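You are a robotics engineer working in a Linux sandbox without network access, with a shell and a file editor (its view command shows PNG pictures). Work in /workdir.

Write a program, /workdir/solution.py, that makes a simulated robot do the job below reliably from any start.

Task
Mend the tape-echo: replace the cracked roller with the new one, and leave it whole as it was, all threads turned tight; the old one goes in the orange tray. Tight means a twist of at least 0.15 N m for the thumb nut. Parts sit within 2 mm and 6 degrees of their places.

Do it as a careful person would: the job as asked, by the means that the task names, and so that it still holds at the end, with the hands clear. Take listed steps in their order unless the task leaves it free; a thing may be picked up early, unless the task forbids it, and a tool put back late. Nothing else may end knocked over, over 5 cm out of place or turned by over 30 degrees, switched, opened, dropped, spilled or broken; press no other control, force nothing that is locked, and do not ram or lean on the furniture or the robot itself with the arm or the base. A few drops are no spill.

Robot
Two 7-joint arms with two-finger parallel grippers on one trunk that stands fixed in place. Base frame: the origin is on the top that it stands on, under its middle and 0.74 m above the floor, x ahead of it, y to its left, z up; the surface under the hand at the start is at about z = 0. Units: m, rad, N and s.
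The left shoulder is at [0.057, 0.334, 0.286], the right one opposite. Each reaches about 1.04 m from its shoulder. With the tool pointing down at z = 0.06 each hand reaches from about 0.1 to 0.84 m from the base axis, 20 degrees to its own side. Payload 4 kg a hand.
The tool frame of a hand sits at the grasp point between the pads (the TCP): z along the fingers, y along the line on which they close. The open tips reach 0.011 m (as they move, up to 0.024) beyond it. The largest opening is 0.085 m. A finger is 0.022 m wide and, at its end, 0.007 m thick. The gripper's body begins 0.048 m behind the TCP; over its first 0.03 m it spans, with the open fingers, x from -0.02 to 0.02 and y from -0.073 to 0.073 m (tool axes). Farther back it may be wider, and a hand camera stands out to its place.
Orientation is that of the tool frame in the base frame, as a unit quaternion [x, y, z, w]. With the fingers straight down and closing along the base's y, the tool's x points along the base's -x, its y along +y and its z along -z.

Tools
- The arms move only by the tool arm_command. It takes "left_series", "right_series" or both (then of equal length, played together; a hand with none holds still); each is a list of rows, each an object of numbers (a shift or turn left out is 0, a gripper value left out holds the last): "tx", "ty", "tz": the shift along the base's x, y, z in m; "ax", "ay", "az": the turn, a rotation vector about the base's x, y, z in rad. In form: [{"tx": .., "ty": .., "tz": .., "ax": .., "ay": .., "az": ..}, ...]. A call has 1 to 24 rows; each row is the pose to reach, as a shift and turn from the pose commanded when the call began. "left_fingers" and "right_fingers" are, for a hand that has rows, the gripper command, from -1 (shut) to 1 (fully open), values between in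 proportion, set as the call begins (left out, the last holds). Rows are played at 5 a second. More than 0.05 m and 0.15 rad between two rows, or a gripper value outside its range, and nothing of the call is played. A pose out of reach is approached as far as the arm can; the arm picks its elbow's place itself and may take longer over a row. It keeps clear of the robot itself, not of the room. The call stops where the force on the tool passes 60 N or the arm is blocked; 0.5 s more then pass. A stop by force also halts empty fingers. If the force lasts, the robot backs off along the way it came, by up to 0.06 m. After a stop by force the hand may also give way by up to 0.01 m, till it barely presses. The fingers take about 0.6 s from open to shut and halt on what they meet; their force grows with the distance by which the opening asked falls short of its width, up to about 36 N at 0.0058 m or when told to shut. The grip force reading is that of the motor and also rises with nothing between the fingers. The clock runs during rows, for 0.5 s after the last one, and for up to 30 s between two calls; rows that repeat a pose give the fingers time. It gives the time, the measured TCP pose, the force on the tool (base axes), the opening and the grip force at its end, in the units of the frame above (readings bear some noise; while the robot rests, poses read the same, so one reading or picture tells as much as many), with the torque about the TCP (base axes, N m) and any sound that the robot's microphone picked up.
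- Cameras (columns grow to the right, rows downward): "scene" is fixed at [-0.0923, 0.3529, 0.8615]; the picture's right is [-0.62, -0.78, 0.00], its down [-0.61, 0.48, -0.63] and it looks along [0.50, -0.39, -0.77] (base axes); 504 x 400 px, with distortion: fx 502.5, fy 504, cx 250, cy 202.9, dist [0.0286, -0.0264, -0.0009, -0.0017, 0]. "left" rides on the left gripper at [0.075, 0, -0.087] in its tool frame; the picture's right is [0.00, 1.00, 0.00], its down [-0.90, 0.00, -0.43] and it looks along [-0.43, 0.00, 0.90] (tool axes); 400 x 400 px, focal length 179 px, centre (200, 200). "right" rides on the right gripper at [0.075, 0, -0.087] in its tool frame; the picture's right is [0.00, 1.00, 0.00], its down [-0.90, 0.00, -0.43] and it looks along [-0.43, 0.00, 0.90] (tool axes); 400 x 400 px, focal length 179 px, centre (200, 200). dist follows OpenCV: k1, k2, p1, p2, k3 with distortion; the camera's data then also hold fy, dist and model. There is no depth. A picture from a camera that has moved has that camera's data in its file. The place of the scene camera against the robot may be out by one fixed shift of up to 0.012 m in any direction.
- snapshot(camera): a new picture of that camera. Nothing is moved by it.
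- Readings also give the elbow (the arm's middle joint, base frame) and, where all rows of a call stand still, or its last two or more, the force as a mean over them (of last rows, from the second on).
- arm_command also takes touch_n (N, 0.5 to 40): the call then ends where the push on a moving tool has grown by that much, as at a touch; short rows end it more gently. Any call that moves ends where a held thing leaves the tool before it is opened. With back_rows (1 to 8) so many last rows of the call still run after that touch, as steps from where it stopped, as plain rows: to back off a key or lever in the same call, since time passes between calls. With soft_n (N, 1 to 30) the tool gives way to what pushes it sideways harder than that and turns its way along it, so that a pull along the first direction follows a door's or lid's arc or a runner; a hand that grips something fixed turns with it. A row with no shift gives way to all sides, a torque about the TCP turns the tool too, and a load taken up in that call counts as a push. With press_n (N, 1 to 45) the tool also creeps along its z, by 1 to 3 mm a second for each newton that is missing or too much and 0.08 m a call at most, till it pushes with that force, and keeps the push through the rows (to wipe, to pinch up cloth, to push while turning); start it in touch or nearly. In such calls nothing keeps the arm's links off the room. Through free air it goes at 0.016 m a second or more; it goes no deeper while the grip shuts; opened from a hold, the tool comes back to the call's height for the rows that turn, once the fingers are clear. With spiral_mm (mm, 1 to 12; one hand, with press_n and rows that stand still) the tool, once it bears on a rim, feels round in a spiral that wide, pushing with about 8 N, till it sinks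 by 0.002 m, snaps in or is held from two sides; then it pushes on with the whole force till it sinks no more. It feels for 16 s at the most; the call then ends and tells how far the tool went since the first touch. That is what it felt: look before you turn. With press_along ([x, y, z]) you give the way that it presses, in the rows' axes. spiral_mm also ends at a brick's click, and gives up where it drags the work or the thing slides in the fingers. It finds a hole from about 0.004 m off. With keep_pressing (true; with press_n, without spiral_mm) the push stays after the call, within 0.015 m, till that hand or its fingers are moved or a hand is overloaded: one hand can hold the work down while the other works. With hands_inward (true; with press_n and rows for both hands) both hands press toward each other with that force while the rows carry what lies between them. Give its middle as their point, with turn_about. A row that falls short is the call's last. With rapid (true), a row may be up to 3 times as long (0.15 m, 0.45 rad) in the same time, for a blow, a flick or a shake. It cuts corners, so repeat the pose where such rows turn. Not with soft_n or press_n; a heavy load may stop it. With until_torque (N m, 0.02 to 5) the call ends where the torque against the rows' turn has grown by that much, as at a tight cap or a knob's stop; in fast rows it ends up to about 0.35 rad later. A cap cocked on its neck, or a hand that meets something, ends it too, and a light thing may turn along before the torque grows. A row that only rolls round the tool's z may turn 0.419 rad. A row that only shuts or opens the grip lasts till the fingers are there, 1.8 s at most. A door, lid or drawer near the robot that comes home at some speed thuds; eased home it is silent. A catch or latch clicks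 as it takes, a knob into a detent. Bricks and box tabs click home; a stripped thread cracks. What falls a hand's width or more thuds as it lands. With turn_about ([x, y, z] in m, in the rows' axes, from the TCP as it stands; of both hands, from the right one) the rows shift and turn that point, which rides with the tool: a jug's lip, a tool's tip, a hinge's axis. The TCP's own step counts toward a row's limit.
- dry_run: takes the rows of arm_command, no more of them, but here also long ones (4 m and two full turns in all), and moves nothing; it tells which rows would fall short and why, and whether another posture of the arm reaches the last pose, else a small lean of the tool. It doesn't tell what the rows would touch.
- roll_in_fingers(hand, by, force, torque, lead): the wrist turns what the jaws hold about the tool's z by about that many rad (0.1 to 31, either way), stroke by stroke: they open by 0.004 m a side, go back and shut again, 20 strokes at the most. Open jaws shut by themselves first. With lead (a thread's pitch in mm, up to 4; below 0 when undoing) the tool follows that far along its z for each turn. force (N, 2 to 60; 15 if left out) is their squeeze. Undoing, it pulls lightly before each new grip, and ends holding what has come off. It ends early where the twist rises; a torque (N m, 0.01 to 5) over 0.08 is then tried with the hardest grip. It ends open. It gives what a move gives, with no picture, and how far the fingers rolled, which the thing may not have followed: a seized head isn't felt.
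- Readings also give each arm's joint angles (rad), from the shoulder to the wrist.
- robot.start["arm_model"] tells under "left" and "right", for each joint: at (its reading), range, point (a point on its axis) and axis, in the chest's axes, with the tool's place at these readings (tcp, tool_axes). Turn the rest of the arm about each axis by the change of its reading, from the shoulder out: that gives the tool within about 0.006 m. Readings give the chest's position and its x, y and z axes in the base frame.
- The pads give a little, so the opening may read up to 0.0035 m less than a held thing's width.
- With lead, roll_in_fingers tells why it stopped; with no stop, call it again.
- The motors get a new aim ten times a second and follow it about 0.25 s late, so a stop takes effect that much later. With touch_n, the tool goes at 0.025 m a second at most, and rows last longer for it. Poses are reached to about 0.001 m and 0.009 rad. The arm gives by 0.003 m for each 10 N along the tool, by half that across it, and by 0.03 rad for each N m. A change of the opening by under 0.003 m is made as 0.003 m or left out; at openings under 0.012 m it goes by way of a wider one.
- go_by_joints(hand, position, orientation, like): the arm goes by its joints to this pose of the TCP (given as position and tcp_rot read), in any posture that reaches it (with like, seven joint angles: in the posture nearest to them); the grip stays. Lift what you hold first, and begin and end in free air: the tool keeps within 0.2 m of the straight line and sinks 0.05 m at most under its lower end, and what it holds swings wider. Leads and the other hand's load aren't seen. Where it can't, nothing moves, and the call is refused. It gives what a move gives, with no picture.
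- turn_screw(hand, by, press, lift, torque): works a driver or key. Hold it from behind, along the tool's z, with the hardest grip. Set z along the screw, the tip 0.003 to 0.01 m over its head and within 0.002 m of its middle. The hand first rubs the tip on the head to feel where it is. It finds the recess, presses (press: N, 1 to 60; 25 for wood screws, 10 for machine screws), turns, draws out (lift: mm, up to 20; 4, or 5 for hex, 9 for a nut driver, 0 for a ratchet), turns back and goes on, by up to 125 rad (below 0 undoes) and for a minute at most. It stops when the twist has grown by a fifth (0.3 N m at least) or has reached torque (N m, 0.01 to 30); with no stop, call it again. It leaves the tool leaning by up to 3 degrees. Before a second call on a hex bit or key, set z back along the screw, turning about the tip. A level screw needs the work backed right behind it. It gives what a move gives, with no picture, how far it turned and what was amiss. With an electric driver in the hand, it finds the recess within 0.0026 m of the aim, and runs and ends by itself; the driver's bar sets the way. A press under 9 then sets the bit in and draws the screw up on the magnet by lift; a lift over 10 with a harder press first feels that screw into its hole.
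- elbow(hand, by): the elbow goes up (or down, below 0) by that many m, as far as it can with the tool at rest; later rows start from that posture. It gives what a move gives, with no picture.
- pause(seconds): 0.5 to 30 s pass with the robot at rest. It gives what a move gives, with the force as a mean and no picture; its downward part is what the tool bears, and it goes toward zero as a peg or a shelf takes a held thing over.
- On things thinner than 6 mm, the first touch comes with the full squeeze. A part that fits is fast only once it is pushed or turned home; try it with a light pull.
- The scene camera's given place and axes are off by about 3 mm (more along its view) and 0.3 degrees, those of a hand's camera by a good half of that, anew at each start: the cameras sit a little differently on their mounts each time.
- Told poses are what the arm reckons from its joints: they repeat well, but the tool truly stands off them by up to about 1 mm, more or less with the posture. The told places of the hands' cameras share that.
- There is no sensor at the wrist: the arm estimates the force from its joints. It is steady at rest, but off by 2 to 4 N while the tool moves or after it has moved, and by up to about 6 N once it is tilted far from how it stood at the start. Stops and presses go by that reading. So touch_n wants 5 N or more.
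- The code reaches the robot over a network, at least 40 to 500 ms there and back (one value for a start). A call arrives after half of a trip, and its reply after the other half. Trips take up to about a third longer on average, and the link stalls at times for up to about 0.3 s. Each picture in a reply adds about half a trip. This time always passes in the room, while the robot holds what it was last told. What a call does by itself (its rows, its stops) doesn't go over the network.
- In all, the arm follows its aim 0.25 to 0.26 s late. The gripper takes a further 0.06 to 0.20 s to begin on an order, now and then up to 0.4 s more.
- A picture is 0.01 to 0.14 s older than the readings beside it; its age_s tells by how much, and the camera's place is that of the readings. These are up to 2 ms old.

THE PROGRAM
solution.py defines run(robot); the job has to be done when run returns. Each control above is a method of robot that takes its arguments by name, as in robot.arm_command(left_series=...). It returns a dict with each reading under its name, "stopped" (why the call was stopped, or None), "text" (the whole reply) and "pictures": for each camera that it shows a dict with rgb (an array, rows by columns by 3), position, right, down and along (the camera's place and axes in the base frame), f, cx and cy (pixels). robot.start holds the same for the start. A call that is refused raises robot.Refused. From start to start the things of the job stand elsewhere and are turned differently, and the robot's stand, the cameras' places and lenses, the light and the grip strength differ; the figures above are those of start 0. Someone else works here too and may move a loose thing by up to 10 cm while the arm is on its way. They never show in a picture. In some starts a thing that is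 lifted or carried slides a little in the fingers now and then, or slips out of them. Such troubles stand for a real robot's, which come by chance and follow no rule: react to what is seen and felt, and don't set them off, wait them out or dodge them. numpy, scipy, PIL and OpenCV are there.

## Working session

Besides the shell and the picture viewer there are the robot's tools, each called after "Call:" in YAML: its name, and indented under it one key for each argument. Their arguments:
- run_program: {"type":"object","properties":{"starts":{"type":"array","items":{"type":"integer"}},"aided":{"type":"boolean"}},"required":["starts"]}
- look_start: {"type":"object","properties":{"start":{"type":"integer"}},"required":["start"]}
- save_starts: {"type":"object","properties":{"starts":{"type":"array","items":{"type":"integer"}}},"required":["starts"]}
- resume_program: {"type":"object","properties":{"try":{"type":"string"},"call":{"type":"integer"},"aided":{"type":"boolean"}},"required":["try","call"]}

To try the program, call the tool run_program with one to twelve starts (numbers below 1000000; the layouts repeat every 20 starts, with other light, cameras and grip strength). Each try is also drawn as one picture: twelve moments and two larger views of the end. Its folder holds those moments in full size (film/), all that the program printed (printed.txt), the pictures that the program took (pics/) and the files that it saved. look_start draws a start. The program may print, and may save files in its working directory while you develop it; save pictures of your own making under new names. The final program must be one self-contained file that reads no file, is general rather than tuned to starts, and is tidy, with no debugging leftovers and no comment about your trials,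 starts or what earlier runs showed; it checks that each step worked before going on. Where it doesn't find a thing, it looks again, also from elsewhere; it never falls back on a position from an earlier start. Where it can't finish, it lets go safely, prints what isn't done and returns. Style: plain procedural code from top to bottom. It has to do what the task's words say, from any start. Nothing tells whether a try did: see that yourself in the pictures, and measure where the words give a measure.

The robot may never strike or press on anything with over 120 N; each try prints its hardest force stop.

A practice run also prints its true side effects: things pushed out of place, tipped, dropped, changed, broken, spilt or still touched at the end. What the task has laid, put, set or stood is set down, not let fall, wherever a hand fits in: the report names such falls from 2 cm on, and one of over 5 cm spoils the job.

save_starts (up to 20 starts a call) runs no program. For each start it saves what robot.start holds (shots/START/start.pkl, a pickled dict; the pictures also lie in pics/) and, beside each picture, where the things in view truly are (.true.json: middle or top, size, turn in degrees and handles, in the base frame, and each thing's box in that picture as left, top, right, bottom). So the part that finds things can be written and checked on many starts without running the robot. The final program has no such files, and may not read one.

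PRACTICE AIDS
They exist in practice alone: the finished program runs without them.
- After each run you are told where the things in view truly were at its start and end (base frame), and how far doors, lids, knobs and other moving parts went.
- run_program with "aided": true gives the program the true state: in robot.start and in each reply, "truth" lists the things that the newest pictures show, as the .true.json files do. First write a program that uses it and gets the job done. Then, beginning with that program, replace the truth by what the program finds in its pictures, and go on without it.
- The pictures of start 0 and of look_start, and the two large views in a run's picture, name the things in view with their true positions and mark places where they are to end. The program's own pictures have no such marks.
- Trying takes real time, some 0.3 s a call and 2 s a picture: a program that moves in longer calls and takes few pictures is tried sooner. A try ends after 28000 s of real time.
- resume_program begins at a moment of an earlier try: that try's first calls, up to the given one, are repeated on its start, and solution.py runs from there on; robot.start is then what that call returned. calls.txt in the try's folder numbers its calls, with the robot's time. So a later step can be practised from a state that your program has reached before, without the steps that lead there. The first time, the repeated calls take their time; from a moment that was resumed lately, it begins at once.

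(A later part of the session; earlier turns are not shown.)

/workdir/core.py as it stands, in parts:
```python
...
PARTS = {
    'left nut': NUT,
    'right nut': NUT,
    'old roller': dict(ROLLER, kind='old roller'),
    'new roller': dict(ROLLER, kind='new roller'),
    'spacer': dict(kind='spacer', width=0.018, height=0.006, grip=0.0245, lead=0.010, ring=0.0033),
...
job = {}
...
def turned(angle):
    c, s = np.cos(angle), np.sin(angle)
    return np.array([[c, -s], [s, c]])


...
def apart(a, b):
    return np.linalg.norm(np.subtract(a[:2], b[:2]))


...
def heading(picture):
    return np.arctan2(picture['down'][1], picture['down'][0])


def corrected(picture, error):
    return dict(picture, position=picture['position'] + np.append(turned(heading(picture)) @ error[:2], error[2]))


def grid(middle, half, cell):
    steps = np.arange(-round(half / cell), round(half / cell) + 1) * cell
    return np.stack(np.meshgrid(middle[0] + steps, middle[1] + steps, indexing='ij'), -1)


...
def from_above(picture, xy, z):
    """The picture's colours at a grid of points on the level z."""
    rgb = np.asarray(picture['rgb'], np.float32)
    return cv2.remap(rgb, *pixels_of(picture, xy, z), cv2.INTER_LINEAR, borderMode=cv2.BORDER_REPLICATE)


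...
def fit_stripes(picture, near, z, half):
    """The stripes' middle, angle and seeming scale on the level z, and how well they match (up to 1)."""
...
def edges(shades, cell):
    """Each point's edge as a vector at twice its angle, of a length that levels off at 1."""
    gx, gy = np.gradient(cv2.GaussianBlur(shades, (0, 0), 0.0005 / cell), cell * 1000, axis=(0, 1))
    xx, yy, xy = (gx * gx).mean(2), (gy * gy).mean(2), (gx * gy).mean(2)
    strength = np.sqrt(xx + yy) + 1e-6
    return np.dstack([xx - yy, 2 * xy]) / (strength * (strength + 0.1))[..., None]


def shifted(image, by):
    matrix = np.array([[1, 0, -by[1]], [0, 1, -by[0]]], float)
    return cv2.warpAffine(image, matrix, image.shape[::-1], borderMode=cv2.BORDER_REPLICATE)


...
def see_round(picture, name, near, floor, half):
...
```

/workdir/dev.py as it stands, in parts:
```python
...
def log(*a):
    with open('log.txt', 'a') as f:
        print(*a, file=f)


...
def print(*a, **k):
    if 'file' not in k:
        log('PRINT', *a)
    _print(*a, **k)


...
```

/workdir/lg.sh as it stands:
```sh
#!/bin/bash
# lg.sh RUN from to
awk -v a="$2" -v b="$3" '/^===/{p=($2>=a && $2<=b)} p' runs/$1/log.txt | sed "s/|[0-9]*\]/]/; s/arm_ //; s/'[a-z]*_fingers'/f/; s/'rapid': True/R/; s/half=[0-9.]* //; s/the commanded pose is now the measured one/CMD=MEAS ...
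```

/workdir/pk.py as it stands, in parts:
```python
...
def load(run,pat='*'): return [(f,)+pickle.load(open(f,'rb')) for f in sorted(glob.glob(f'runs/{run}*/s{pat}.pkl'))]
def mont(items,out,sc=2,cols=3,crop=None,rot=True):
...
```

```bash
cd /workdir; ./lg.sh 012_start22 4 4 200 | tail -8;  ./lg.sh 012_start22 9 13 250
```

```text
78 [229.1] l n16 [0.2622,0.0363,0.1305] y=243.3 l=0.4 F=[-0.8,5.4,0.0] g=0.0231 ff=43.4 {R,f: -1.0} 
79 [230.5] l n3 [0.2636,0.0347,0.1356] y=242.9 l=0.6 F=[0.1,0.6,-0.7] g=0.0231 ff=42.6 {'touch_n': 8} 
80 [231.4] l n1 [0.2627,0.0346,0.1476] y=243.1 l=0.5 F=[-0.3,0.6,-1.7] g=0.0231 ff=42.6  
81 [235.1] l n11 [0.2097,0.0331,0.1481] y=-0.1 l=0.6 F=[0.2,0.0,0.4] g=0.0231 ff=42.7 {R} 
82 [236.3] l n2 [0.2077,0.0335,0.1024] y=-0.2 l=0.3 F=[1.2,-0.1,1.0] g=0.0231 ff=42.6  
83 [238.3] l n7 [0.2088,0.0335,0.0877] y=-0.2 l=0.3 F=[-0.1,1.4,0.7] g=0.0231 ff=42.5 {'touch_n': 7} ["stopped in row 6 (left hand): the force on the tool changed by as much as was asked; the commande
84 [239.6] l n2 [0.209,0.0335,0.0876] y=-0.2 l=0.3 F=[0.1,1.3,0.4] g=0.0364 ff=0.0 {f: -0.15} 
85 [240.6] l n1 [0.2086,0.0331,0.1176] y=-0.2 l=0.2 F=[-0.8,2.6,-0.6] g=0.0364 ff=0.0  
=== 9 put the new roller on (after call 160)
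161 [328.0] l n3 [0.3752,-0.1073,0.1701] y=89.8 l=0.3 F=[-0.1,-0.5,-1.3] g=0.0435 ff=0.1  
162 [329.9] l n6 [0.4062,0.1179,0.1706] y=-0.6 l=0.4 F=[0.7,-0.5,-1.9] g=0.0848 ff=0.1 {R,f: 1.0} 
   SEE s024 new roller floors=[0.0,0.009,0.059] -> [0.3952,0.2524,0.009,0.0] [None,0.54,None] err=[-1.8,-1.6] true=([0.397,0.254,0.015],0) 1.5s
164 [333.1] l n4 [0.3949,0.2528,0.1494] y=-0.1 l=0.2 F=[0.1,-0.5,-0.4] g=0.0444 ff=0.0 {f: 0.04} 
165 [334.2] l n2 [0.3946,0.2523,0.0659] y=-0.1 l=0.5 F=[-1.0,0.5,0.0] g=0.0444 ff=0.1 {f: 0.04} 
   SEE s025 new roller floors=[0.009] -> [0.3964,0.2524,0.009,0.0] [0.67] err=[-0.6,-1.6] true=([0.397,0.254,0.015],0) 0.0s
167 [335.5] l n1 [0.3963,0.2518,0.0652] y=-0.1 l=0.4 F=[-1.4,2.4,-0.2] g=0.0444 ff=0.1 {f: 0.04} 
   SEE s026 new roller floors=[0.009] -> [0.3964,0.2524,0.009,0.0] [0.63] err=[-0.6,-1.6] true=([0.397,0.254,0.015],0) 0.0s
169 [336.8] l n1 [0.396,0.2518,0.0547] y=-0.1 l=0.6 F=[0.8,0.7,1.1] g=0.0405 ff=0.0 {f: -0.06} 
170 [338.7] l n6 [0.396,0.2523,0.0337] y=0.0 l=0.3 F=[1.1,0.5,1.2] g=0.0405 ff=0.2 {'touch_n': 10} 
171 [340.2] l n2 [0.3972,0.2522,0.0341] y=0.0 l=0.3 F=[0.5,0.9,1.6] g=0.0281 ff=42.4 {f: -1.0} 
172 [341.4] l n3 [0.3969,0.2528,0.0618] y=0.0 l=0.2 F=[-0.6,0.5,-0.8] g=0.0281 ff=42.8  
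173 [342.6] l n2 [0.3968,0.2515,0.1233] y=0.0 l=0.2 F=[0.6,0.0,-0.4] g=0.0281 ff=43.0  
174 [345.2] l n6 [0.2575,0.074,0.1229] y=-27.0 l=0.4 F=[0.8,1.3,-0.1] g=0.0281 ff=42.8  
175 [346.9] l n1 [0.2573,0.0732,0.1215] y=-27.5 l=0.4 F=[-0.8,1.7,-0.6] g=0.0281 ff=42.7  
176 [348.5] l n10 [0.257,0.0731,0.1111] y=-27.5 l=0.6 F=[-0.4,-0.8,0.2] g=0.0281 ff=43.1 {'touch_n': 7} ["stopped in row 5 (left hand): the force on the tool changed by as much as was asked; the commanded pose now lies on the row's line,as far along 
177 [353.4] l n1 [0.2558,0.0738,0.0891] y=-27.1 l=0.5 F=[0.7,0.7,2.7] g=0.0281 ff=42.9 {'press_n': 9,'spiral_mm': 5} ['the left tool went since the first touch: [-0.0011,0.0005,-0.0221]','stopped in row 1 (left hand): it sank and bears again,or is he
178 [354.7] l n2 [0.2558,0.0738,0.0891] y=-27.1 l=0.5 F=[0.4,0.7,1.5] g=0.0396 ff=0.0 {f: -0.06} 
179 [355.6] l n1 [0.2556,0.0742,0.1188] y=-27.1 l=0.2 F=[0.9,2.3,-1.2] g=0.0396 ff=0.0  
180 [357.0] l n1 [0.2573,0.0725,0.121] y=-27.1 l=0.1 F=[-0.2,0.9,-0.2] g=0.0435 ff=0.1 {f: 0.04} 
   SEE s027 new roller floors=[0.064] -> [0.2539,0.0725,0.064,0.0] [0.6] err=[-1.1,-1.5] true=([0.255,0.074,0.07],0) 0.0s
182 [358.2] l n1 [0.2537,0.0728,0.1208] y=-27.1 l=0.2 F=[0.9,1.2,0.1] g=0.0435 ff=0.1 {f: 0.04} 
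   SEE s028 new roller floors=[0.064] -> [0.2543,0.0725,0.064,0.0] [0.57] err=[-0.7,-1.5] true=([0.255,0.074,0.07],0) 0.0s
=== 10 put the spacer back (after call 183)
184 [359.5] l n1 [0.2545,0.0723,0.15] y=-27.1 l=0.5 F=[-0.7,0.6,-2.1] g=0.0435 ff=0.1  
185 [360.9] l n4 [0.2094,0.1088,0.15] y=-0.2 l=0.3 F=[1.4,-0.2,0.4] g=0.0337 ff=0.0 {f: -0.2} 
186 [361.8] l n1 [0.2092,0.1083,0.1104] y=-0.3 l=0.6 F=[0.8,0.3,0.7] g=0.0337 ff=0.1 {f: -0.2} 
   SEE s029 spacer floors=[0.059] -> [0.2069,0.1068,0.059,0.0] [0.53] err=[-1.1,-1.2] true=([0.208,0.108,0.062],0) 0.0s
188 [363.0] l n1 [0.207,0.1068,0.1105] y=-0.3 l=0.3 F=[0.2,0.6,-0.6] g=0.0337 ff=0.1 {f: -0.2} 
   SEE s030 spacer floors=[0.059] -> [0.2073,0.1068,0.059,0.0] [0.55] err=[-0.7,-1.2] true=([0.208,0.108,0.062],0) 0.0s
190 [364.7] l n1 [0.2071,0.1069,0.1032] y=-0.3 l=0.2 F=[-1.2,1.5,1.3] g=0.0296 ff=0.1 {f: -0.29} 
191 [366.4] l n5 [0.2072,0.1061,0.0831] y=-0.3 l=0.1 F=[0.2,1.0,1.4] g=0.0296 ff=0.1 {'touch_n': 10} 
192 [367.9] l n2 [0.2073,0.1062,0.0833] y=0.2 l=0.1 F=[0.1,0.9,0.5] g=0.0177 ff=43.0 {f: -1.0} 
193 [369.2] l n3 [0.2073,0.1067,0.1115] y=0.2 l=0.1 F=[-0.2,0.9,0.1] g=0.0177 ff=43.1  
194 [370.1] l n1 [0.2069,0.107,0.1229] y=0.3 l=0.5 F=[-1.3,0.6,0.6] g=0.0177 ff=42.5  
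195 [371.6] l n4 [0.2578,0.0732,0.1224] y=-27.1 l=0.5 F=[-0.3,0.9,-1.6] g=0.0177 ff=42.7  
196 [372.5] l n1 [0.2573,0.0735,0.1205] y=-27.1 l=0.3 F=[0.1,1.1,0.4] g=0.0177 ff=42.8  
197 [374.1] l n7 [0.2572,0.0737,0.1117] y=-27.1 l=0.3 F=[-0.1,1.2,2.0] g=0.0177 ff=42.3 {'touch_n': 7} ["stopped in row 4 (left hand): the force on the tool changed by as much as was asked; the commanded pose now lies on the row's line,as far along a
198 [378.7] l n1 [0.2552,0.0745,0.1002] y=-27.1 l=0.3 F=[-0.7,0.9,2.4] g=0.0177 ff=42.2 {'press_n': 9,'spiral_mm': 5} ['the left tool went since the first touch: [-0.0022,0.0008,-0.0114]','stopped in row 1 (left hand): it sank and bears again,or is h
199 [380.0] l n2 [0.2552,0.0744,0.1002] y=-27.1 l=0.3 F=[-0.3,0.7,0.8] g=0.0296 ff=0.1 {f: -0.29} 
200 [380.9] l n1 [0.2548,0.0745,0.1303] y=-27.1 l=0.2 F=[-0.5,0.8,-0.9] g=0.0296 ff=0.0  
201 [382.0] l n1 [0.2569,0.0729,0.1269] y=-27.1 l=0.4 F=[-1.0,1.7,0.9] g=0.0337 ff=0.0 {f: -0.2} 
   SEE s031 spacer floors=[0.076] -> [0.2555,0.0721,0.076,0.0] [0.52] err=[-0.5,-1.9] true=([0.256,0.074,0.079],0) 0.0s
203 [383.2] l n1 [0.2557,0.0721,0.1272] y=-27.1 l=0.1 F=[0.6,0.8,0.4] g=0.0337 ff=0.0 {f: -0.2} 
   SEE s032 spacer floors=[0.076] -> [0.2559,0.0713,0.076,0.0] [0.5] err=[-0.1,-2.7] true=([0.256,0.074,0.079],0) 0.0s
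=== 11 press the cap on (after call 204)
205 [384.5] l n1 [0.2555,0.0723,0.1495] y=-27.1 l=0.4 F=[0.3,0.2,-1.0] g=0.0337 ff=0.1  
206 [386.0] l n4 [0.2097,0.0736,0.15] y=0.1 l=0.3 F=[1.0,0.8,-1.1] g=0.0304 ff=0.1 {f: -0.26} 
207 [386.9] l n1 [0.21,0.0732,0.1131] y=-0.1 l=0.7 F=[-0.7,0.5,-0.3] g=0.0304 ff=0.1 {f: -0.26} 
   SEE s033 cap floors=[0.059] -> [0.21,0.0686,0.059,0.0] [0.65] err=[0.0,-1.4] true=([0.21,0.07,0.064],0) 0.0s
209 [388.1] l n1 [0.2103,0.0692,0.1132] y=-0.1 l=0.2 F=[1.7,1.7,1.5] g=0.0304 ff=0.1 {f: -0.26} 
   SEE s034 cap floors=[0.059] -> [0.21,0.0686,0.059,0.0] [0.63] err=[0.0,-1.4] true=([0.21,0.07,0.064],0) 0.0s
211 [389.8] l n1 [0.2098,0.0687,0.1033] y=-0.1 l=0.2 F=[0.0,1.0,1.0] g=0.0275 ff=0.0 {f: -0.35} 
212 [391.7] l n5 [0.2098,0.0689,0.0897] y=-0.1 l=0.1 F=[-0.3,-0.7,0.3] g=0.0275 ff=0.0 {'touch_n': 10} ["stopped in row 5 (left hand): the force on the tool changed by as much as was asked; the commanded pose now lies on the row's line,as far along a
PRINT Trying again: the fingers met something on the way to the cap.
213 [393.2] l n4 [0.2102,0.0687,0.1504] y=-0.1 l=0.3 F=[0.8,0.4,-1.2] g=0.0275 ff=0.0  
214 [394.8] l n4 [0.2103,0.0683,0.1508] y=75.0 l=0.1 F=[-0.1,1.3,-0.3] g=0.0316 ff=0.1 {R,f: -0.26} 
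215 [395.7] l n1 [0.2095,0.0688,0.1128] y=74.8 l=0.1 F=[-0.2,1.7,0.3] g=0.0316 ff=0.0 {f: -0.26} 
   SEE s035 cap floors=[0.059] -> [0.2116,0.0698,0.059,0.0] [0.7] err=[1.6,-0.2] true=([0.21,0.07,0.064],0) 0.0s
217 [396.9] l n1 [0.2117,0.0696,0.1134] y=74.8 l=0.0 F=[-0.4,0.4,0.5] g=0.0316 ff=0.1 {f: -0.26} 
   SEE s036 cap floors=[0.059] -> [0.2112,0.0698,0.059,0.0] [0.7] err=[1.2,-0.2] true=([0.21,0.07,0.064],0) 0.0s
219 [398.6] l n1 [0.2108,0.0699,0.1033] y=74.7 l=0.0 F=[0.9,-0.1,0.8] g=0.0275 ff=0.0 {f: -0.35} 
220 [400.2] l n5 [0.2114,0.0698,0.0835] y=74.7 l=0.0 F=[-0.1,-0.7,1.0] g=0.0275 ff=0.1 {'touch_n': 10} 
221 [401.5] l n2 [0.2115,0.0698,0.0834] y=74.8 l=0.0 F=[-0.2,-0.2,1.0] g=0.016 ff=42.5 {f: -1.0} 
222 [402.8] l n3 [0.2115,0.0697,0.1116] y=74.8 l=0.0 F=[-0.2,1.1,-1.4] g=0.016 ff=42.6  
223 [403.7] l n1 [0.2114,0.0697,0.1224] y=74.7 l=0.0 F=[-0.5,1.2,-0.9] g=0.016 ff=42.7  
224 [405.8] l n5 [0.2573,0.0733,0.1227] y=-27.4 l=0.3 F=[-0.4,0.4,-1.8] g=0.016 ff=42.7 {R} 
225 [406.7] l n1 [0.257,0.0737,0.1206] y=-27.2 l=0.3 F=[-0.5,-0.9,2.1] g=0.016 ff=42.5  
226 [410.0] l n14 [0.2554,0.0738,0.1062] y=-27.1 l=0.3 F=[-2.0,1.5,2.7] g=0.016 ff=43.2 {'touch_n': 20} ['heard: snap',"stopped in row 13 (left hand): the force on the tool changed by as much as was asked; the commanded pose now lies on the row's lin
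227 [411.6] l n2 [0.2575,0.0735,0.1061] y=-27.1 l=0.3 F=[-0.6,1.5,-0.5] g=0.0275 ff=0.1 {f: -0.35} 
228 [412.4] l n1 [0.2568,0.0734,0.1362] y=-27.1 l=0.4 F=[-0.8,-0.5,-2.2] g=0.0275 ff=0.0  
229 [413.8] l n1 [0.2582,0.0732,0.1362] y=-27.1 l=0.5 F=[-0.5,-0.4,-0.6] g=0.0316 ff=0.0 {f: -0.26} 
   SEE s037 cap floors=[0.082] -> [0.2543,0.0721,0.082,0.0] [0.45] err=[-1.7,-1.9] true=([0.256,0.074,0.087],0) 0.0s
231 [415.0] l n1 [0.2548,0.0717,0.1362] y=-27.1 l=0.3 F=[2.0,-0.8,0.5] g=0.0316 ff=0.2 {f: -0.26} 
   SEE s038 cap floors=[0.082] -> [0.2547,0.0721,0.082,0.0] [0.44] err=[-1.3,-1.9] true=([0.256,0.074,0.087],0) 0.0s
=== 12 put the cover back (after call 232)
233 [416.2] l n1 [0.2549,0.0717,0.1502] y=-27.1 l=0.4 F=[0.5,0.5,-0.9] g=0.0316 ff=0.0  
234 [418.0] l n4 [0.2061,-0.0922,0.1498] y=-0.1 l=0.3 F=[-0.8,1.4,-1.4] g=0.0852 ff=0.1 {f: 1.0} 
235 [418.9] l n1 [0.2048,-0.0919,0.1085] y=-0.1 l=0.2 F=[-0.4,0.1,-0.8] g=0.0852 ff=0.0 {f: 1.0} 
   SEE s039 cover floors=[0.009] -> [0.206,-0.0939,0.009,-0.0033] [] err=[-1.0,-1.9] true=([0.207,-0.092,0.028],0) 0.3s
237 [420.4] l n1 [0.2062,-0.0941,0.1092] y=0.0 l=0.3 F=[-1.3,1.6,0.5] g=0.0852 ff=0.0 {f: 1.0} 
   SEE s040 cover floors=[0.009] -> [0.2057,-0.0934,0.009,-0.0032] [] err=[-1.3,-1.4] true=([0.207,-0.092,0.028],0) 0.3s
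239 [422.4] l n1 [0.2059,-0.0928,0.0654] y=0.0 l=0.3 F=[-1.2,-2.0,0.1] g=0.074 ff=0.0 {f: 0.74} 
240 [424.3] l n6 [0.2059,-0.0932,0.0448] y=-0.2 l=0.3 F=[0.1,0.8,1.7] g=0.074 ff=0.1 {'touch_n': 10} 
241 [426.1] l n2 [0.2061,-0.0929,0.0447] y=-0.2 l=0.3 F=[-0.3,1.0,1.2] g=0.0559 ff=43.0 {f: -1.0} 
242 [427.4] l n3 [0.2067,-0.093,0.0734] y=-0.2 l=0.4 F=[-0.3,2.4,-2.9] g=0.0559 ff=42.7  
243 [428.6] l n2 [0.2059,-0.0935,0.1579] y=-0.1 l=0.2 F=[1.3,1.2,-1.1] g=0.0559 ff=42.8  
244 [430.5] l n5 [0.2634,0.1188,0.1578] y=90.0 l=0.4 F=[-0.7,0.5,-1.8] g=0.0559 ff=42.9 {R} 
245 [431.4] l n1 [0.2643,0.1184,0.1209] y=89.8 l=0.2 F=[-1.0,0.6,-1.0] g=0.0559 ff=42.6  
246 [432.5] l n8 [0.2639,0.1186,0.119] y=89.8 l=0.2 F=[0.9,1.6,-0.3] g=0.0559 ff=42.9 {'touch_n': 7} ["stopped in row 2 (left hand): the force on the tool changed by as much as was asked; the commanded pose now lies on the row's line,as far along as 
247 [437.0] l n1 [0.264,0.1172,0.1064] y=89.4 l=7.7 F=[0.8,0.9,4.2] g=0.0559 ff=43.2 {'press_n': 9,'spiral_mm': 5} ['the left tool went since the first touch: [-0.0004,-0.0008,-0.0114]','stopped in row 1 (left hand): it sank and bears again,or is hel
248 [438.3] l n2 [0.264,0.1172,0.1063] y=89.4 l=7.7 F=[1.2,0.6,1.6] g=0.074 ff=0.1 {f: 0.74} 
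249 [439.3] l n1 [0.2641,0.1173,0.1365] y=89.4 l=0.4 F=[-0.6,-0.5,0.5] g=0.074 ff=0.1  
250 [440.7] l n1 [0.264,0.1185,0.16] y=89.9 l=0.2 F=[0.1,-0.7,-2.0] g=0.0852 ff=0.1 {f: 1.0} 
   SEE s041 cover floors=[0.06] -> [0.2654,0.1213,0.06,1.5612] [] err=[1.4,1.3] true=([0.264,0.12,0.087],5) 0.3s
252 [442.2] l n1 [0.2656,0.1217,0.1599] y=89.4 l=0.2 F=[-0.8,0.2,0.7] g=0.0852 ff=0.0 {f: 1.0} 
   SEE s042 cover floors=[0.06] -> [0.2657,0.1206,0.06,1.5621] [] err=[1.7,0.6] true=([0.264,0.12,0.087],5) 0.3s
PRINT Trying again: the cover is not in its seat.
254 [443.8] l n1 [0.2657,0.1217,0.1598] y=89.4 l=0.2 F=[-0.8,0.4,0.7] g=0.0852 ff=0.1  
255 [444.7] l n1 [0.2634,0.1188,0.1596] y=89.8 l=0.2 F=[0.7,2.3,0.8] g=0.0852 ff=0.2 {f: 1.0} 
   SEE s043 cover floors=[0.06] -> [0.2655,0.1218,0.06,1.5611] [] err=[1.5,1.8] true=([0.264,0.12,0.087],5) 0.3s
257 [446.1] l n1 [0.265,0.122,0.1598] y=89.9 l=0.4 F=[0.3,0.1,-0.7] g=0.0852 ff=0.1 {f: 1.0} 
   SEE s044 cover floors=[0.06] -> [0.2652,0.1215,0.06,1.5617] [] err=[1.2,1.5] true=([0.264,0.12,0.087],5) 0.4s
259 [448.2] l n1 [0.2641,0.1213,0.1159] y=89.6 l=0.5 F=[2.0,0.3,-0.5] g=0.074 ff=0.1 {f: 0.74} 
260 [449.9] l n5 [0.2654,0.1213,0.0955] y=89.6 l=0.2 F=[-0.4,1.0,1.7] g=0.074 ff=0.0 {'touch_n': 10} 
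261 [451.8] l n2 [0.2652,0.1214,0.0964] y=89.5 l=0.2 F=[0.1,-0.1,0.9] g=0.0564 ff=42.7 {f: -1.0} 
262 [453.1] l n3 [0.2649,0.1213,0.1241] y=89.5 l=0.2 F=[0.1,0.9,-2.1] g=0.0564 ff=42.4  
263 [454.2] l n1 [0.264,0.1185,0.1209] y=89.8 l=0.2 F=[0.0,0.3,-1.2] g=0.0564 ff=42.4  
264 [456.2] l n8 [0.2644,0.1176,0.1072] y=89.7 l=0.9 F=[-1.1,0.9,-2.3] g=0.0559 ff=42.1 {'touch_n': 7} ["stopped in row 6 (left hand): the force on the tool changed by as much as was asked; the commanded pose now lies on the row's line,as far along a
265 [465.2] l n1 [0.2629,0.1203,0.088] y=89.8 l=2.8 F=[0.5,0.5,0.4] g=0.0559 ff=41.5 {'press_n': 9,'spiral_mm': 5} ['the left tool went since the first touch: [-0.0019,0.0023,-0.0175]','stopped in row 1 (left hand): it sank and bears again,or is held
266 [466.9] l n2 [0.263,0.1202,0.0879] y=89.8 l=2.7 F=[-0.6,1.5,0.1] g=0.074 ff=0.1 {f: 0.74} 
267 [467.9] l n1 [0.2629,0.1202,0.1181] y=89.8 l=0.4 F=[0.2,-0.4,0.0] g=0.074 ff=0.0  
268 [468.8] l n1 [0.2634,0.1181,0.1603] y=89.8 l=0.3 F=[0.2,1.7,-2.7] g=0.0852 ff=0.0 {f: 1.0} 
   SEE s045 cover floors=[0.06] -> [0.2643,0.118,0.06,1.5651] [] err=[0.3,-1.0] true=([0.264,0.119,0.079],3) 0.3s
270 [470.2] l n1 [0.2648,0.1176,0.1597] y=89.8 l=0.5 F=[-0.7,1.0,-0.5] g=0.0852 ff=0.1 {f: 1.0} 
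   SEE s046 cover floors=[0.06] -> [0.2643,0.1179,0.06,1.5656] [] err=[0.3,-1.1] true=([0.264,0.119,0.079],3) 0.3s
=== 13 screw the left nut on (after call 271)
272 [472.6] l n4 [0.2393,0.1889,0.157] y=-0.2 l=0.6 F=[-1.7,0.2,-1.6] g=0.0399 ff=0.1 {R,f: -0.06} 
   SEE s047 left nut floors=[0.098] -> [0.2377,0.1885,0.098,0.0] [0.68] err=[-1.3,-1.5] true=([0.239,0.19,0.104],3) 0.0s
274 [473.9] l n1 [0.238,0.1885,0.1569] y=0.0 l=0.3 F=[-0.5,0.3,-0.1] g=0.0399 ff=0.0 {f: -0.06} 
   SEE s048 left nut floors=[0.098] -> [0.2377,0.1885,0.098,0.0] [0.67] err=[-1.3,-1.5] true=([0.239,0.19,0.104],3) 0.0s
276 [475.6] l n1 [0.2377,0.1888,0.1442] y=-0.0 l=0.3 F=[0.3,0.7,0.9] g=0.036 ff=0.0 {f: -0.15} 
277 [477.4] l n6 [0.2373,0.1888,0.1242] y=-0.0 l=0.3 F=[1.0,-0.1,1.0] g=0.036 ff=0.0 {'touch_n': 10} 
278 [479.0] l n2 [0.2374,0.1887,0.1244] y=0.0 l=0.3 F=[0.2,1.0,0.6] g=0.0236 ff=43.1 {f: -1.0} 
279 [480.2] l n3 [0.237,0.1883,0.1524] y=-0.0 l=0.3 F=[0.0,1.3,-1.6] g=0.0236 ff=42.3  
280 [484.2] l n11 [0.2645,0.1994,0.1483] y=242.6 l=0.4 F=[0.2,-0.3,0.8] g=0.0236 ff=42.5 {R} 
281 [485.1] l n1 [0.2637,0.1998,0.1452] y=243.2 l=0.4 F=[-0.7,1.1,0.2] g=0.0236 ff=42.9  
282 [486.6] l n6 [0.2635,0.2008,0.1368] y=243.1 l=0.4 F=[0.3,1.6,1.7] g=0.0236 ff=42.9 {'touch_n': 7} ["stopped in row 4 (left hand): the force on the tool changed by as much as was asked; the commanded pose now lies on the row's line,as far along as
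283 [489.5] l n1 [0.2632,0.2019,0.1308] y=243.1 l=0.2 F=[0.2,0.5,1.1] g=0.0231 ff=42.8 {'press_n': 9,'spiral_mm': 5} ['the left tool went since the first touch: [-0.0007,0.0008,-0.0053]','stopped in row 1 (left hand): it sank and bears again,or is he
284 [490.4] l n1 [0.2632,0.2019,0.1308] y=243.1 l=0.3 F=[-0.1,0.5,3.7] g=0.0231 ff=43.1  
285 [495.9] l n16 [0.2626,0.202,0.1297] y=-77.9 l=0.2 F=[-3.4,1.5,4.4] g=0.0231 ff=43.0 {R,f: -1.0} 
286 [496.7] l n1 [0.2626,0.202,0.1297] y=-77.9 l=0.2 F=[-3.5,1.1,4.0] g=0.0231 ff=43.5  
287 [498.1] l n3 [0.2625,0.202,0.1297] y=-77.9 l=0.1 F=[0.1,0.1,0.8] g=0.0231 ff=43.2 {'touch_n': 8} ["stopped in row 3 (left hand): the force on the tool changed by as much as was asked; the commanded pose now lies on the row's line,as far along as 
288 [499.0] l n1 [0.2626,0.202,0.1297] y=-78.0 l=0.1 F=[-2.7,0.6,1.4] g=0.0231 ff=43.0  
289 [504.7] l n16 [0.2634,0.202,0.1303] y=243.2 l=0.2 F=[0.1,1.8,-0.9] g=0.0364 ff=0.0 {R,f: -0.15} 
290 [510.3] l n16 [0.2632,0.2023,0.1298] y=-78.3 l=0.4 F=[-3.7,0.2,0.1] g=0.024 ff=42.9 {R,f: -1.0} 
291 [515.8] l n16 [0.2633,0.2016,0.1295] y=243.3 l=0.3 F=[0.1,0.5,0.1] g=0.0355 ff=0.1 {R,f: -0.15} 
292 [521.3] l n16 [0.2633,0.2016,0.1286] y=-78.4 l=0.3 F=[-4.3,-0.9,0.9] g=0.024 ff=42.5 {R,f: -1.0} 
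293 [526.9] l n16 [0.2634,0.2017,0.1284] y=243.3 l=0.4 F=[-0.1,0.2,0.0] g=0.0355 ff=0.0 {R,f: -0.15} 
294 [532.5] l n16 [0.2631,0.2018,0.1277] y=-78.1 l=0.3 F=[-3.0,0.9,0.5] g=0.0231 ff=42.8 {R,f: -1.0} 
295 [538.0] l n16 [0.263,0.2015,0.1276] y=243.1 l=0.5 F=[-0.9,1.2,0.6] g=0.0364 ff=0.1 {R,f: -0.15} 
296 [543.8] l n16 [0.2634,0.2019,0.1273] y=-78.3 l=0.5 F=[-3.6,-0.3,2.8] g=0.0236 ff=42.6 {R,f: -1.0} 
297 [549.3] l n16 [0.2633,0.202,0.1267] y=242.9 l=0.5 F=[-0.7,1.5,-0.1] g=0.0364 ff=0.0 {R,f: -0.15} 
298 [555.1] l n16 [0.2639,0.2021,0.1263] y=-78.1 l=0.5 F=[-1.0,1.9,0.0] g=0.024 ff=42.7 {R,f: -1.0} 
299 [560.6] l n16 [0.2634,0.202,0.126] y=243.0 l=0.2 F=[0.7,1.9,0.7] g=0.0355 ff=0.1 {R,f: -0.15} 
300 [566.2] l n16 [0.2637,0.2021,0.1259] y=-63.1 l=0.4 F=[-2.5,-0.5,2.6] g=0.0236 ff=43.0 {R,f: -1.0} 
301 [569.3] l n9 [0.2634,0.2025,0.1247] y=82.8 l=0.4 F=[1.3,0.5,0.4] g=0.0364 ff=0.1 {R,f: -0.15} 
302 [580.2] roll l n0 [0.2638,0.2023,0.1248] y=81.5 l=0.2 F=[0.0,0.8,0.7] g=0.0355 ff=0.1 {'by': 10,'torque': 0.22,'lead': 1.0} ['fingers rolled: 0.017','strokes: 2','stopped: the twist at the wrist rose to the torque asked for']
303 [581.3] l n2 [0.2638,0.2023,0.1248] y=81.5 l=0.2 F=[-0.2,0.8,0.8] g=0.0355 ff=0.1 {f: -0.15} 
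304 [582.2] l n1 [0.2635,0.2023,0.1552] y=81.5 l=0.2 F=[-0.1,0.5,-1.7] g=0.0355 ff=0.0  
305 [584.0] l n4 [0.2639,0.1999,0.1571] y=-0.5 l=0.4 F=[-0.5,0.7,-0.4] g=0.0396 ff=0.1 {R,f: -0.06} 
   SEE s049 left nut floors=[0.098] -> [0.2627,0.1991,0.098,0.0] [0.42] err=[-1.3,-1.9] true=([0.264,0.201,0.105],0) 0.0s
307 [585.3] l n1 [0.2626,0.1989,0.157] y=0.0 l=0.4 F=[0.0,0.7,0.4] g=0.0396 ff=0.1 {f: -0.06} 
   SEE s050 left nut floors=[0.098] -> [0.2631,0.1991,0.098,0.0] [0.43] err=[-0.9,-1.9] true=([0.264,0.201,0.105],0) 0.0s
```

```bash
cd /workdir; grep -h -o "heard: [a-z, ]*" runs/012*/log.txt | sort | uniq -c; grep -h "rolled" runs/012*/log.txt | cut -c1-10,120-300; for r in 20 37; do ./lg.sh 012_start$r 12 12 170 | tail -12; done
cat > ds.py <<'E'
"""Dataset of close looks, with the cameras calibrated anew."""
import core, pk, numpy as np, glob, re, pickle, sys
from core import *
TRUE = {'left nut': 'thumb nut', 'right nut': 'thumb nut', 'old roller': 'cracked roller', 'new roller': 'new roller','spacer': 'brass spacer', 'cap': 'spindle cap', 'cover': 'head cover', 'tray': 'scrap tray'}
out=[]
for d in sorted(glob.glob('runs/01[2-9]*')+glob.glob('runs/0[2-9]*')):
    run=d[5:]; L=pk.load(run+'/../'+run)
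    if len(L)<6 or L[2][3]['step']!='measure the echo' or L[3][2] is None: continue
    T=[t for t in L[3][2] if t['name']=='head cover'][0]['centre']
    pictures=[x[1] for x in L[2:5]]; z=0.098; error=np.zeros(3)
    if run<'013':
        for _ in range(3):
            middles, angles, scales, matches = zip(*[fit_stripes(corrected(p, error), np.array(T), z, 0.015) for p in pictures])
            system = np.vstack([np.hstack([np.eye(2), -turned(heading(p))]) for p in pictures])
            solution = np.linalg.lstsq(system, np.ravel(middles), rcond=None)[0]
            error += [*solution[2:], (pictures[0]['position'][2] - z) * (2 / (scales[0] + scales[2]) - 1)]
        error -= sum(L[5][3]['job']['camera error'].values())
    for m in re.finditer(r'SEE s(\d+) (.*?) half=(\S+) floors=\[(.*?)\]', open(d+'/log.txt').read()):
        k,name,half,fl=int(m[1]),m[2],float(m[3]),m[4]
        if k<6: continue
        _,p,T,st=L[k-1]
        tt=[t for t in T if t['name']==TRUE[name]]
        if not tt: continue
        t=min(tt,key=lambda t:apart(t['centre'],st['job']['aim'][st['job']['hand']]))
        out.append(dict(run=run,k=k,name=name,half=half,p=corrected(p,error),c=np.array(t['centre']),floor=t['foot_top_z'][0],tilt=t['tilt'],job=st['job'],T=T))
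pickle.dump(out,open('ds.pk','wb')); print(len(out))
E
python3 ds.py
cat > t8.py <<'E'
import core, numpy as np, pickle, collections
from core import *
DS=pickle.load(open('ds.pk','rb'))
def test(names=None,verbose=True):
    R=collections.defaultdict(list)
    for d in DS:
        if d['half']>0.02 or d['name'] in('cover','tray') or d['tilt']>0: continue
        if names and PARTS[d['name']]['kind'] not in names: continue
        if apart(d['c'],d['job']['aim'][d['job']['hand']])>0.015: continue
        job.clear(); job.update(d['job'])
        h=see_round(d['p'],d['name'],d['c']+[0.00213,-0.00313,0],d['floor'],0.018)
        e=np.array([np.nan]*2) if h is None else (h[1][:2]-d['c'][:2])@turned(heading(d['p']))*1000
        R[PARTS[d['name']]['kind'],d['floor']].append([*e,0 if h is None else h[0]])
    for k in sorted(R):
        a=np.array(R[k]); print(k,len(a),'mean',a[:,:2].mean(0).round(2),'sd',a[:,:2].std(0).round(2),'max',np.abs(a[:,:2]).max(0).round(1),'score',a[:,2].min().round(2),a[:,2].mean().round(2))
if __name__=='__main__': test()
E
python3 t8.py
```

```text
      4 heard: pop
      3 heard: snap
281 [528.5 0.22, 'lead': 1.0} ['fingers rolled: 0.279', 'strokes: 2', 'stopped: the twist at the wrist rose to the torque asked for']
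321 [644.3': 0.22, 'lead': 1.0} ['fingers rolled: 0.297', 'strokes: 2', 'stopped: the twist at the wrist rose to the torque asked for']
302 [580.2 0.22, 'lead': 1.0} ['fingers rolled: 0.017', 'strokes: 2', 'stopped: the twist at the wrist rose to the torque asked for']
340 [707.90.22, 'lead': 1.0} ['fingers rolled: 1.012', 'strokes: 4', 'stopped: the twist at the wrist rose to the torque asked for']
284 [572.2': 0.22, 'lead': 1.0} ['fingers rolled: 0.0', 'strokes: 2', 'stopped: the twist at the wrist rose to the torque asked for']
323 [690.9': 0.22, 'lead': 1.0} ['fingers rolled: 0.0', 'strokes: 2', 'stopped: the twist at the wrist rose to the torque asked for']
238 [408.9] l n2 [0.2064,-0.1916,0.0448] y=0.5 l=0.3 F=[1.4,1.0,2.2] g=0.0562 ff=27.3 {f: -1.0} 
239 [410.1] l n3 [0.2067,-0.1913,0.0726] y=0.5 l=0.3 F=[0.0,-3.0,-1.5] g=0.0562 ff=26.8  
240 [411.1] l n2 [0.2065,-0.191,0.1586] y=0.3 l=0.2 F=[0.9,-0.6,-1.1] g=0.0562 ff=27.0  
241 [412.9] l n5 [0.2632,0.0201,0.1582] y=90.2 l=0.4 F=[1.3,-2.3,-1.1] g=0.0562 ff=26.9 {R} 
242 [413.7] l n1 [0.2633,0.0197,0.1205] y=90.1 l=0.4 F=[-0.4,-1.1,2.8] g=0.0562 ff=26.8  
243 [416.1] l n8 [0.2634,0.019,0.0958] y=90.2 l=0.3 F=[0.5,-0.7,3.6] g=0.0562 ff=26.9 {'touch_n': 7} ["stopped in row 8 (left hand): the force on the tool changed by as m
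244 [417.6] l n2 [0.2634,0.019,0.0958] y=90.2 l=0.2 F=[1.0,-0.4,2.9] g=0.0745 ff=0.1 {f: 0.74} 
245 [418.5] l n1 [0.2628,0.0194,0.1263] y=90.2 l=0.3 F=[1.1,0.3,0.2] g=0.0745 ff=0.0  
246 [419.8] l n1 [0.2631,0.0203,0.1596] y=90.6 l=0.3 F=[0.5,-1.9,0.4] g=0.0853 ff=0.0 {f: 1.0} 
   SEE s041 cover floors=[0.06] -> [0.2636,0.02,0.06,1.5728] [] err=[0.6,-0.0] true=([0.263,0.02,0.079],0) 0.2s
248 [421.0] l n1 [0.2635,0.0206,0.1597] y=90.2 l=0.3 F=[0.9,-2.5,0.9] g=0.0853 ff=0.1 {f: 1.0} 
   SEE s042 cover floors=[0.06] -> [0.2634,0.0201,0.06,1.5735] [] err=[0.4,0.1] true=([0.263,0.02,0.079],0) 0.2s
241 [443.6] l n3 [0.2567,-0.1431,0.0731] y=0.7 l=0.3 F=[-0.9,-0.4,-0.6] g=0.056 ff=43.7  
242 [444.7] l n2 [0.257,-0.1431,0.1579] y=0.6 l=0.3 F=[1.3,-0.6,-2.2] g=0.056 ff=43.5  
243 [447.1] l n5 [0.3133,0.0662,0.1577] y=90.1 l=0.3 F=[-0.5,-1.9,-1.7] g=0.056 ff=43.5 {R} 
244 [448.8] l n1 [0.3142,0.0673,0.1212] y=90.2 l=0.3 F=[0.0,-2.3,-0.8] g=0.056 ff=43.3  
245 [450.4] l n8 [0.3144,0.0674,0.1114] y=90.0 l=0.3 F=[-0.4,-1.8,0.5] g=0.056 ff=43.6 {'touch_n': 7} ["stopped in row 5 (left hand): the force on the tool changed by as 
246 [455.3] l n1 [0.3132,0.068,0.0967] y=89.9 l=0.4 F=[0.5,-1.2,-0.5] g=0.056 ff=43.2 {'press_n': 9,'spiral_mm': 5} ['the left tool went since the first touch: [-0.0011,0
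247 [456.7] l n2 [0.3132,0.0682,0.0966] y=89.9 l=0.4 F=[0.1,-1.4,0.0] g=0.074 ff=0.1 {f: 0.74} 
248 [458.3] l n1 [0.3136,0.068,0.1259] y=89.9 l=0.2 F=[0.1,-1.8,-1.9] g=0.074 ff=0.0  
249 [459.8] l n1 [0.313,0.0679,0.1599] y=90.2 l=0.3 F=[-0.6,-1.2,0.3] g=0.0852 ff=0.1 {f: 1.0} 
   SEE s040 cover floors=[0.06] -> [0.3141,0.0675,0.06,1.571] [] err=[1.1,-1.5] true=([0.313,0.069,0.079],0) 0.3s
251 [461.3] l n1 [0.3139,0.0676,0.159] y=90.3 l=0.3 F=[-1.5,-1.3,1.8] g=0.0852 ff=0.1 {f: 1.0} 
   SEE s041 cover floors=[0.06] -> [0.3144,0.068,0.06,1.5701] [] err=[1.4,-1.0] true=([0.313,0.069,0.079],0) 0.3s
191
('cap', 0.059) 10 mean [0.71 0.45] sd [0.32 0.38] max [0.9 1.3] score 0.62 0.69
('cap', 0.082) 14 mean [-0.21  0.32] sd [0.45 0.87] max [1.  1.9] score 0.42 0.52
('new roller', 0.009) 9 mean [-0.68 -0.14] sd [1.75 1.1 ] max [5.6 2.7] score 0.63 0.68
('new roller', 0.064) 8 mean [-0.05  0.28] sd [0.5  0.61] max [0.8 1.4] score 0.56 0.59
('nut', 0.059) 10 mean [-0.43  0.23] sd [0.32 0.51] max [1.1 0.9] score 0.37 0.45
('nut', 0.098) 35 mean [-0.11 -0.22] sd [0.33 0.79] max [0.7 1.7] score 0.39 0.44
('old roller', 0.013) 8 mean [-0.22  0.04] sd [0.63 0.31] max [0.9 0.7] score 0.54 0.59
('old roller', 0.064) 8 mean [-0.03  0.34] sd [0.51 0.55] max [1.  1.4] score 0.48 0.51
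('spacer', 0.059) 8 mean [-0.57  0.17] sd [0.44 0.43] max [1.5 0.9] score 0.47 0.54
('spacer', 0.076) 36 mean [ 1.45 -0.34] sd [0.39 0.54] max [2.2 1.5] score 0.48 0.54
```

```bash
cd /workdir; cat > t9.py <<'E'
import core, numpy as np, pickle, collections, pk
from core import *
DS=pickle.load(open('ds.pk','rb'))
items=[]; seen=collections.Counter()
for d in DS:
    if d['half']>0.02 or d['name'] in('cover','tray') or d['tilt']>0: continue
    key=(PARTS[d['name']]['kind'],d['floor'],d['run']); seen[key]+=1
    if seen[key]!=2 or d['run'][-2:] not in('20','37'): continue
    part=PARTS[d['name']]; p=d['p']
    xy=grid((0,0),0.022,0.0002)@turned(heading(p)).T+d['c'][:2]
    im=from_above(p,xy,d['floor']+part['height']).astype(np.uint8)
    im=np.ascontiguousarray(im)
    for a in np.arange(0,6.28,0.4):
        for r in (part['width']/2,part['ring'] or 0):
            im[int(round(110+r/0.0002*np.cos(a))),int(round(110+r/0.0002*np.sin(a)))]=(0,255,255)
    items.append((str(key[:2])+d['run'][-2:],im))
items.sort(key=lambda x:x[0])
pk.mont(items,'v/a.png',sc=1.3,cols=5)
E
python3 t9.py
```

```text
(no output)
```

View /workdir/v/a.png

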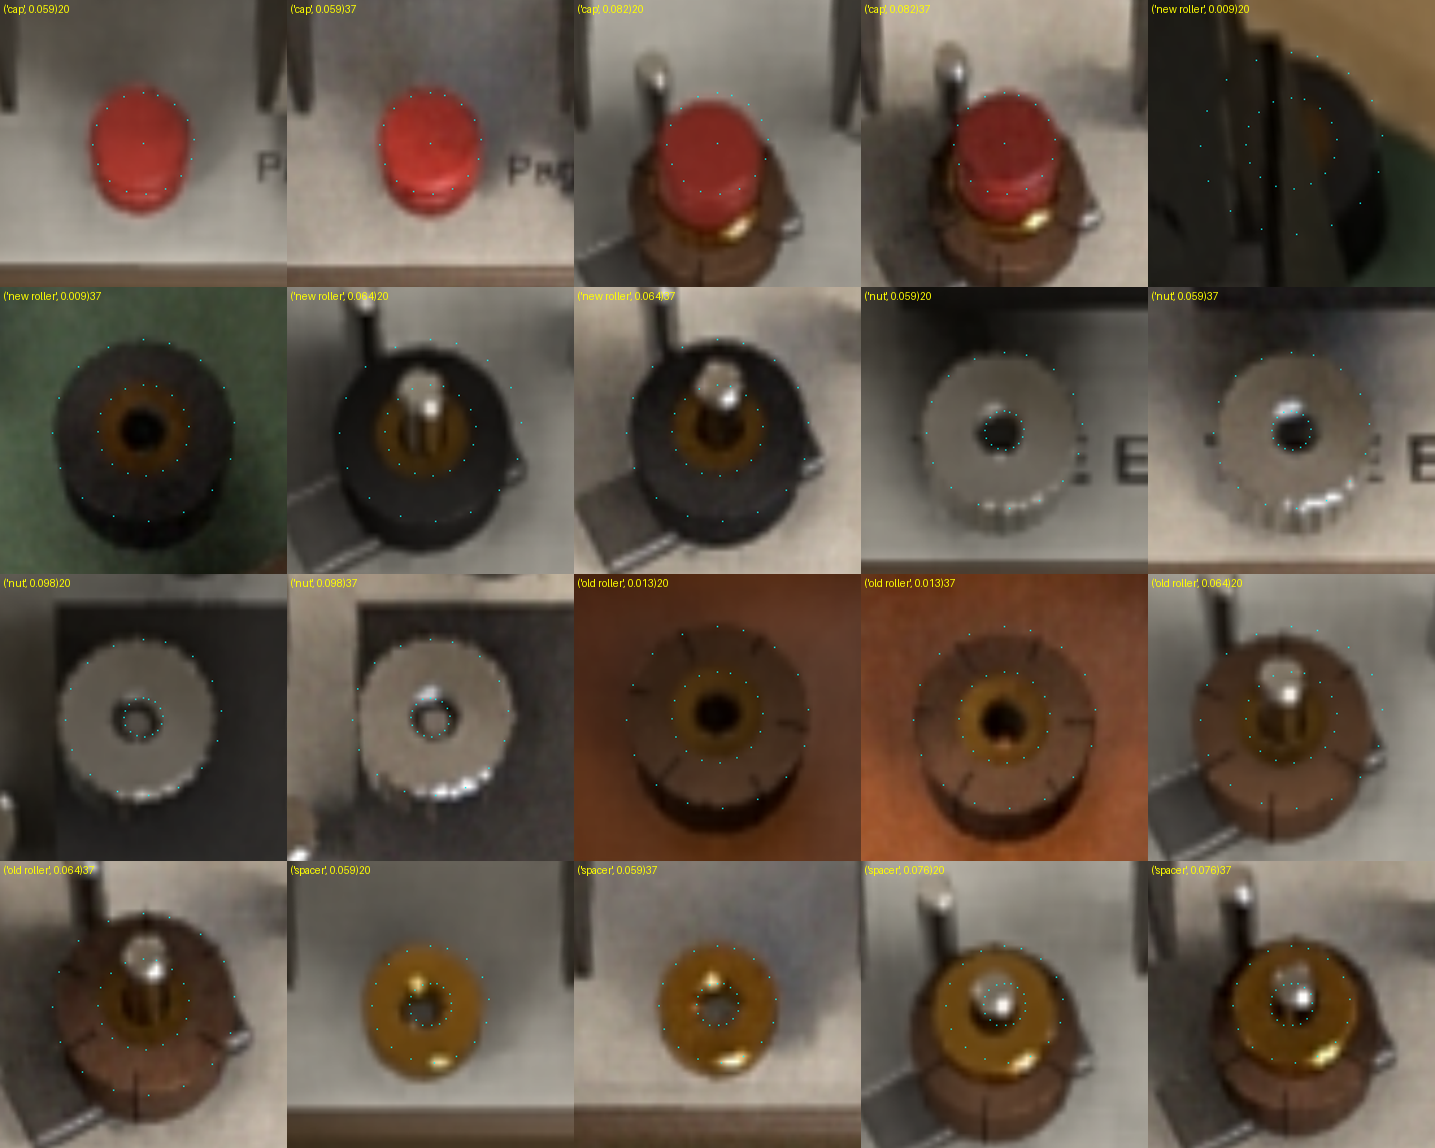

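```bash
cd /workdir; cat > t10.py <<'E'
import core, numpy as np, pickle, collections
from core import *
DS=pickle.load(open('ds.pk','rb'))
cell=0.0004
def scores(d,r,ht,hf,rr):
    p=d['p']; xy=grid(d['c'],0.004+r,cell); floor=d['floor']
    top=edges(np.log(from_above(p,xy,floor+ht)+8),cell); foot=edges(np.log(from_above(p,xy,floor+hf)+8),cell)
    to_camera=p['position'][:2]-d['c'][:2]; outline=ring=0
    for angle in np.arange(32)*np.pi/16:
        out,radial=turned(angle)[:,0],np.float32(turned(2*angle)[:,0])
        outline+=shifted((foot if to_camera@out>0 else top)@radial,out*r/cell)/32
        if rr: ring+=shifted(top@radial,out*rr/cell)/32
    s=(2*outline+ring)/3 if rr else outline
    s=s*(np.abs(xy-d['c'][:2]).max(2)<0.0035)
    b=np.unravel_index(s.argmax(),s.shape)
    return s[b],*((xy[b]-d['c'][:2])@turned(heading(p))*1000)
for kind,q in (('nut',[.012,.014,0,.003]),('spacer',[.009,.006,0,.0033]),('cap',[.00775,.009,0,0]),('roller',[.014,.012,0,.007])):
    S=[d for d in DS if kind in d['name'] and d['half']<0.02 and d['tilt']==0 and apart(d['c'],d['job']['aim'][d['job']['hand']])<0.005]
    cnt=collections.Counter(); S2=[]
    for d in S:
        cnt[d['run'],d['floor']]+=1
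        if cnt[d['run'],d['floor']]<=3: S2.append(d)
    f=lambda q:np.array([scores(d,*q) for d in S2])
    best=f(q)[:,0].mean(); q=np.array(q); print(kind,len(S2),best)
    for it in range(12):
        ch=False
        for i,st in ((0,0.00025),(2,0.001),(3,0.00025)):
            if i==3 and not q[3]: continue
            for sg in (1,-1):
                q2=q.copy(); q2[i]+=sg*st; v=f(q2)[:,0].mean()
                if v>best: best,q,ch=v,q2,True; break
        if not ch: break
    a=f(q); fl=np.array([d['floor'] for d in S2]); print('  ',q.round(5),best)
    for z in np.unique(fl): print('     ',z,a[fl==z].mean(0).round(2),a[fl==z].std(0).round(2))
E
time python3 t10.py
```

```text
nut 20 0.44818793684244157
   [0.01175 0.014   0.01    0.00425] 0.5700742289423942
      0.059 [0.46 0.5  0.2 ] [0.04 0.26 0.45]
      0.098 [0.64 0.37 0.27] [0.03 0.53 0.57]
spacer 20 0.5326823711395263
   [0.00925 0.006   0.002   0.00155] 0.5949031740427018
      0.059 [ 0.59 -1.15  0.4 ] [0.05 0.51 0.53]
      0.076 [ 0.6   0.77 -0.92] [0.06 0.4  0.65]
cap 19 0.5878608415001317
   [0.0075 0.009  0.001  0.    ] 0.6137433883390928
      0.059 [0.7  0.33 0.47] [0.03 0.19 0.37]
      0.082 [ 0.55 -0.57  0.24] [0.07 0.61 0.75]
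roller 28 0.5922345859663827
   [0.01375 0.012   0.001   0.007  ] 0.6091746815613338
      0.009 [ 0.7 -0.2  0.2] [0.03 0.28 0.6 ]
      0.013 [ 0.59 -0.3   0.05] [0.03 0.66 0.31]
      0.064 [ 0.57 -0.19  0.31] [0.05 0.59 0.56]
real	0m15.839s
user	0m15.644s
sys	0m0.123s
```

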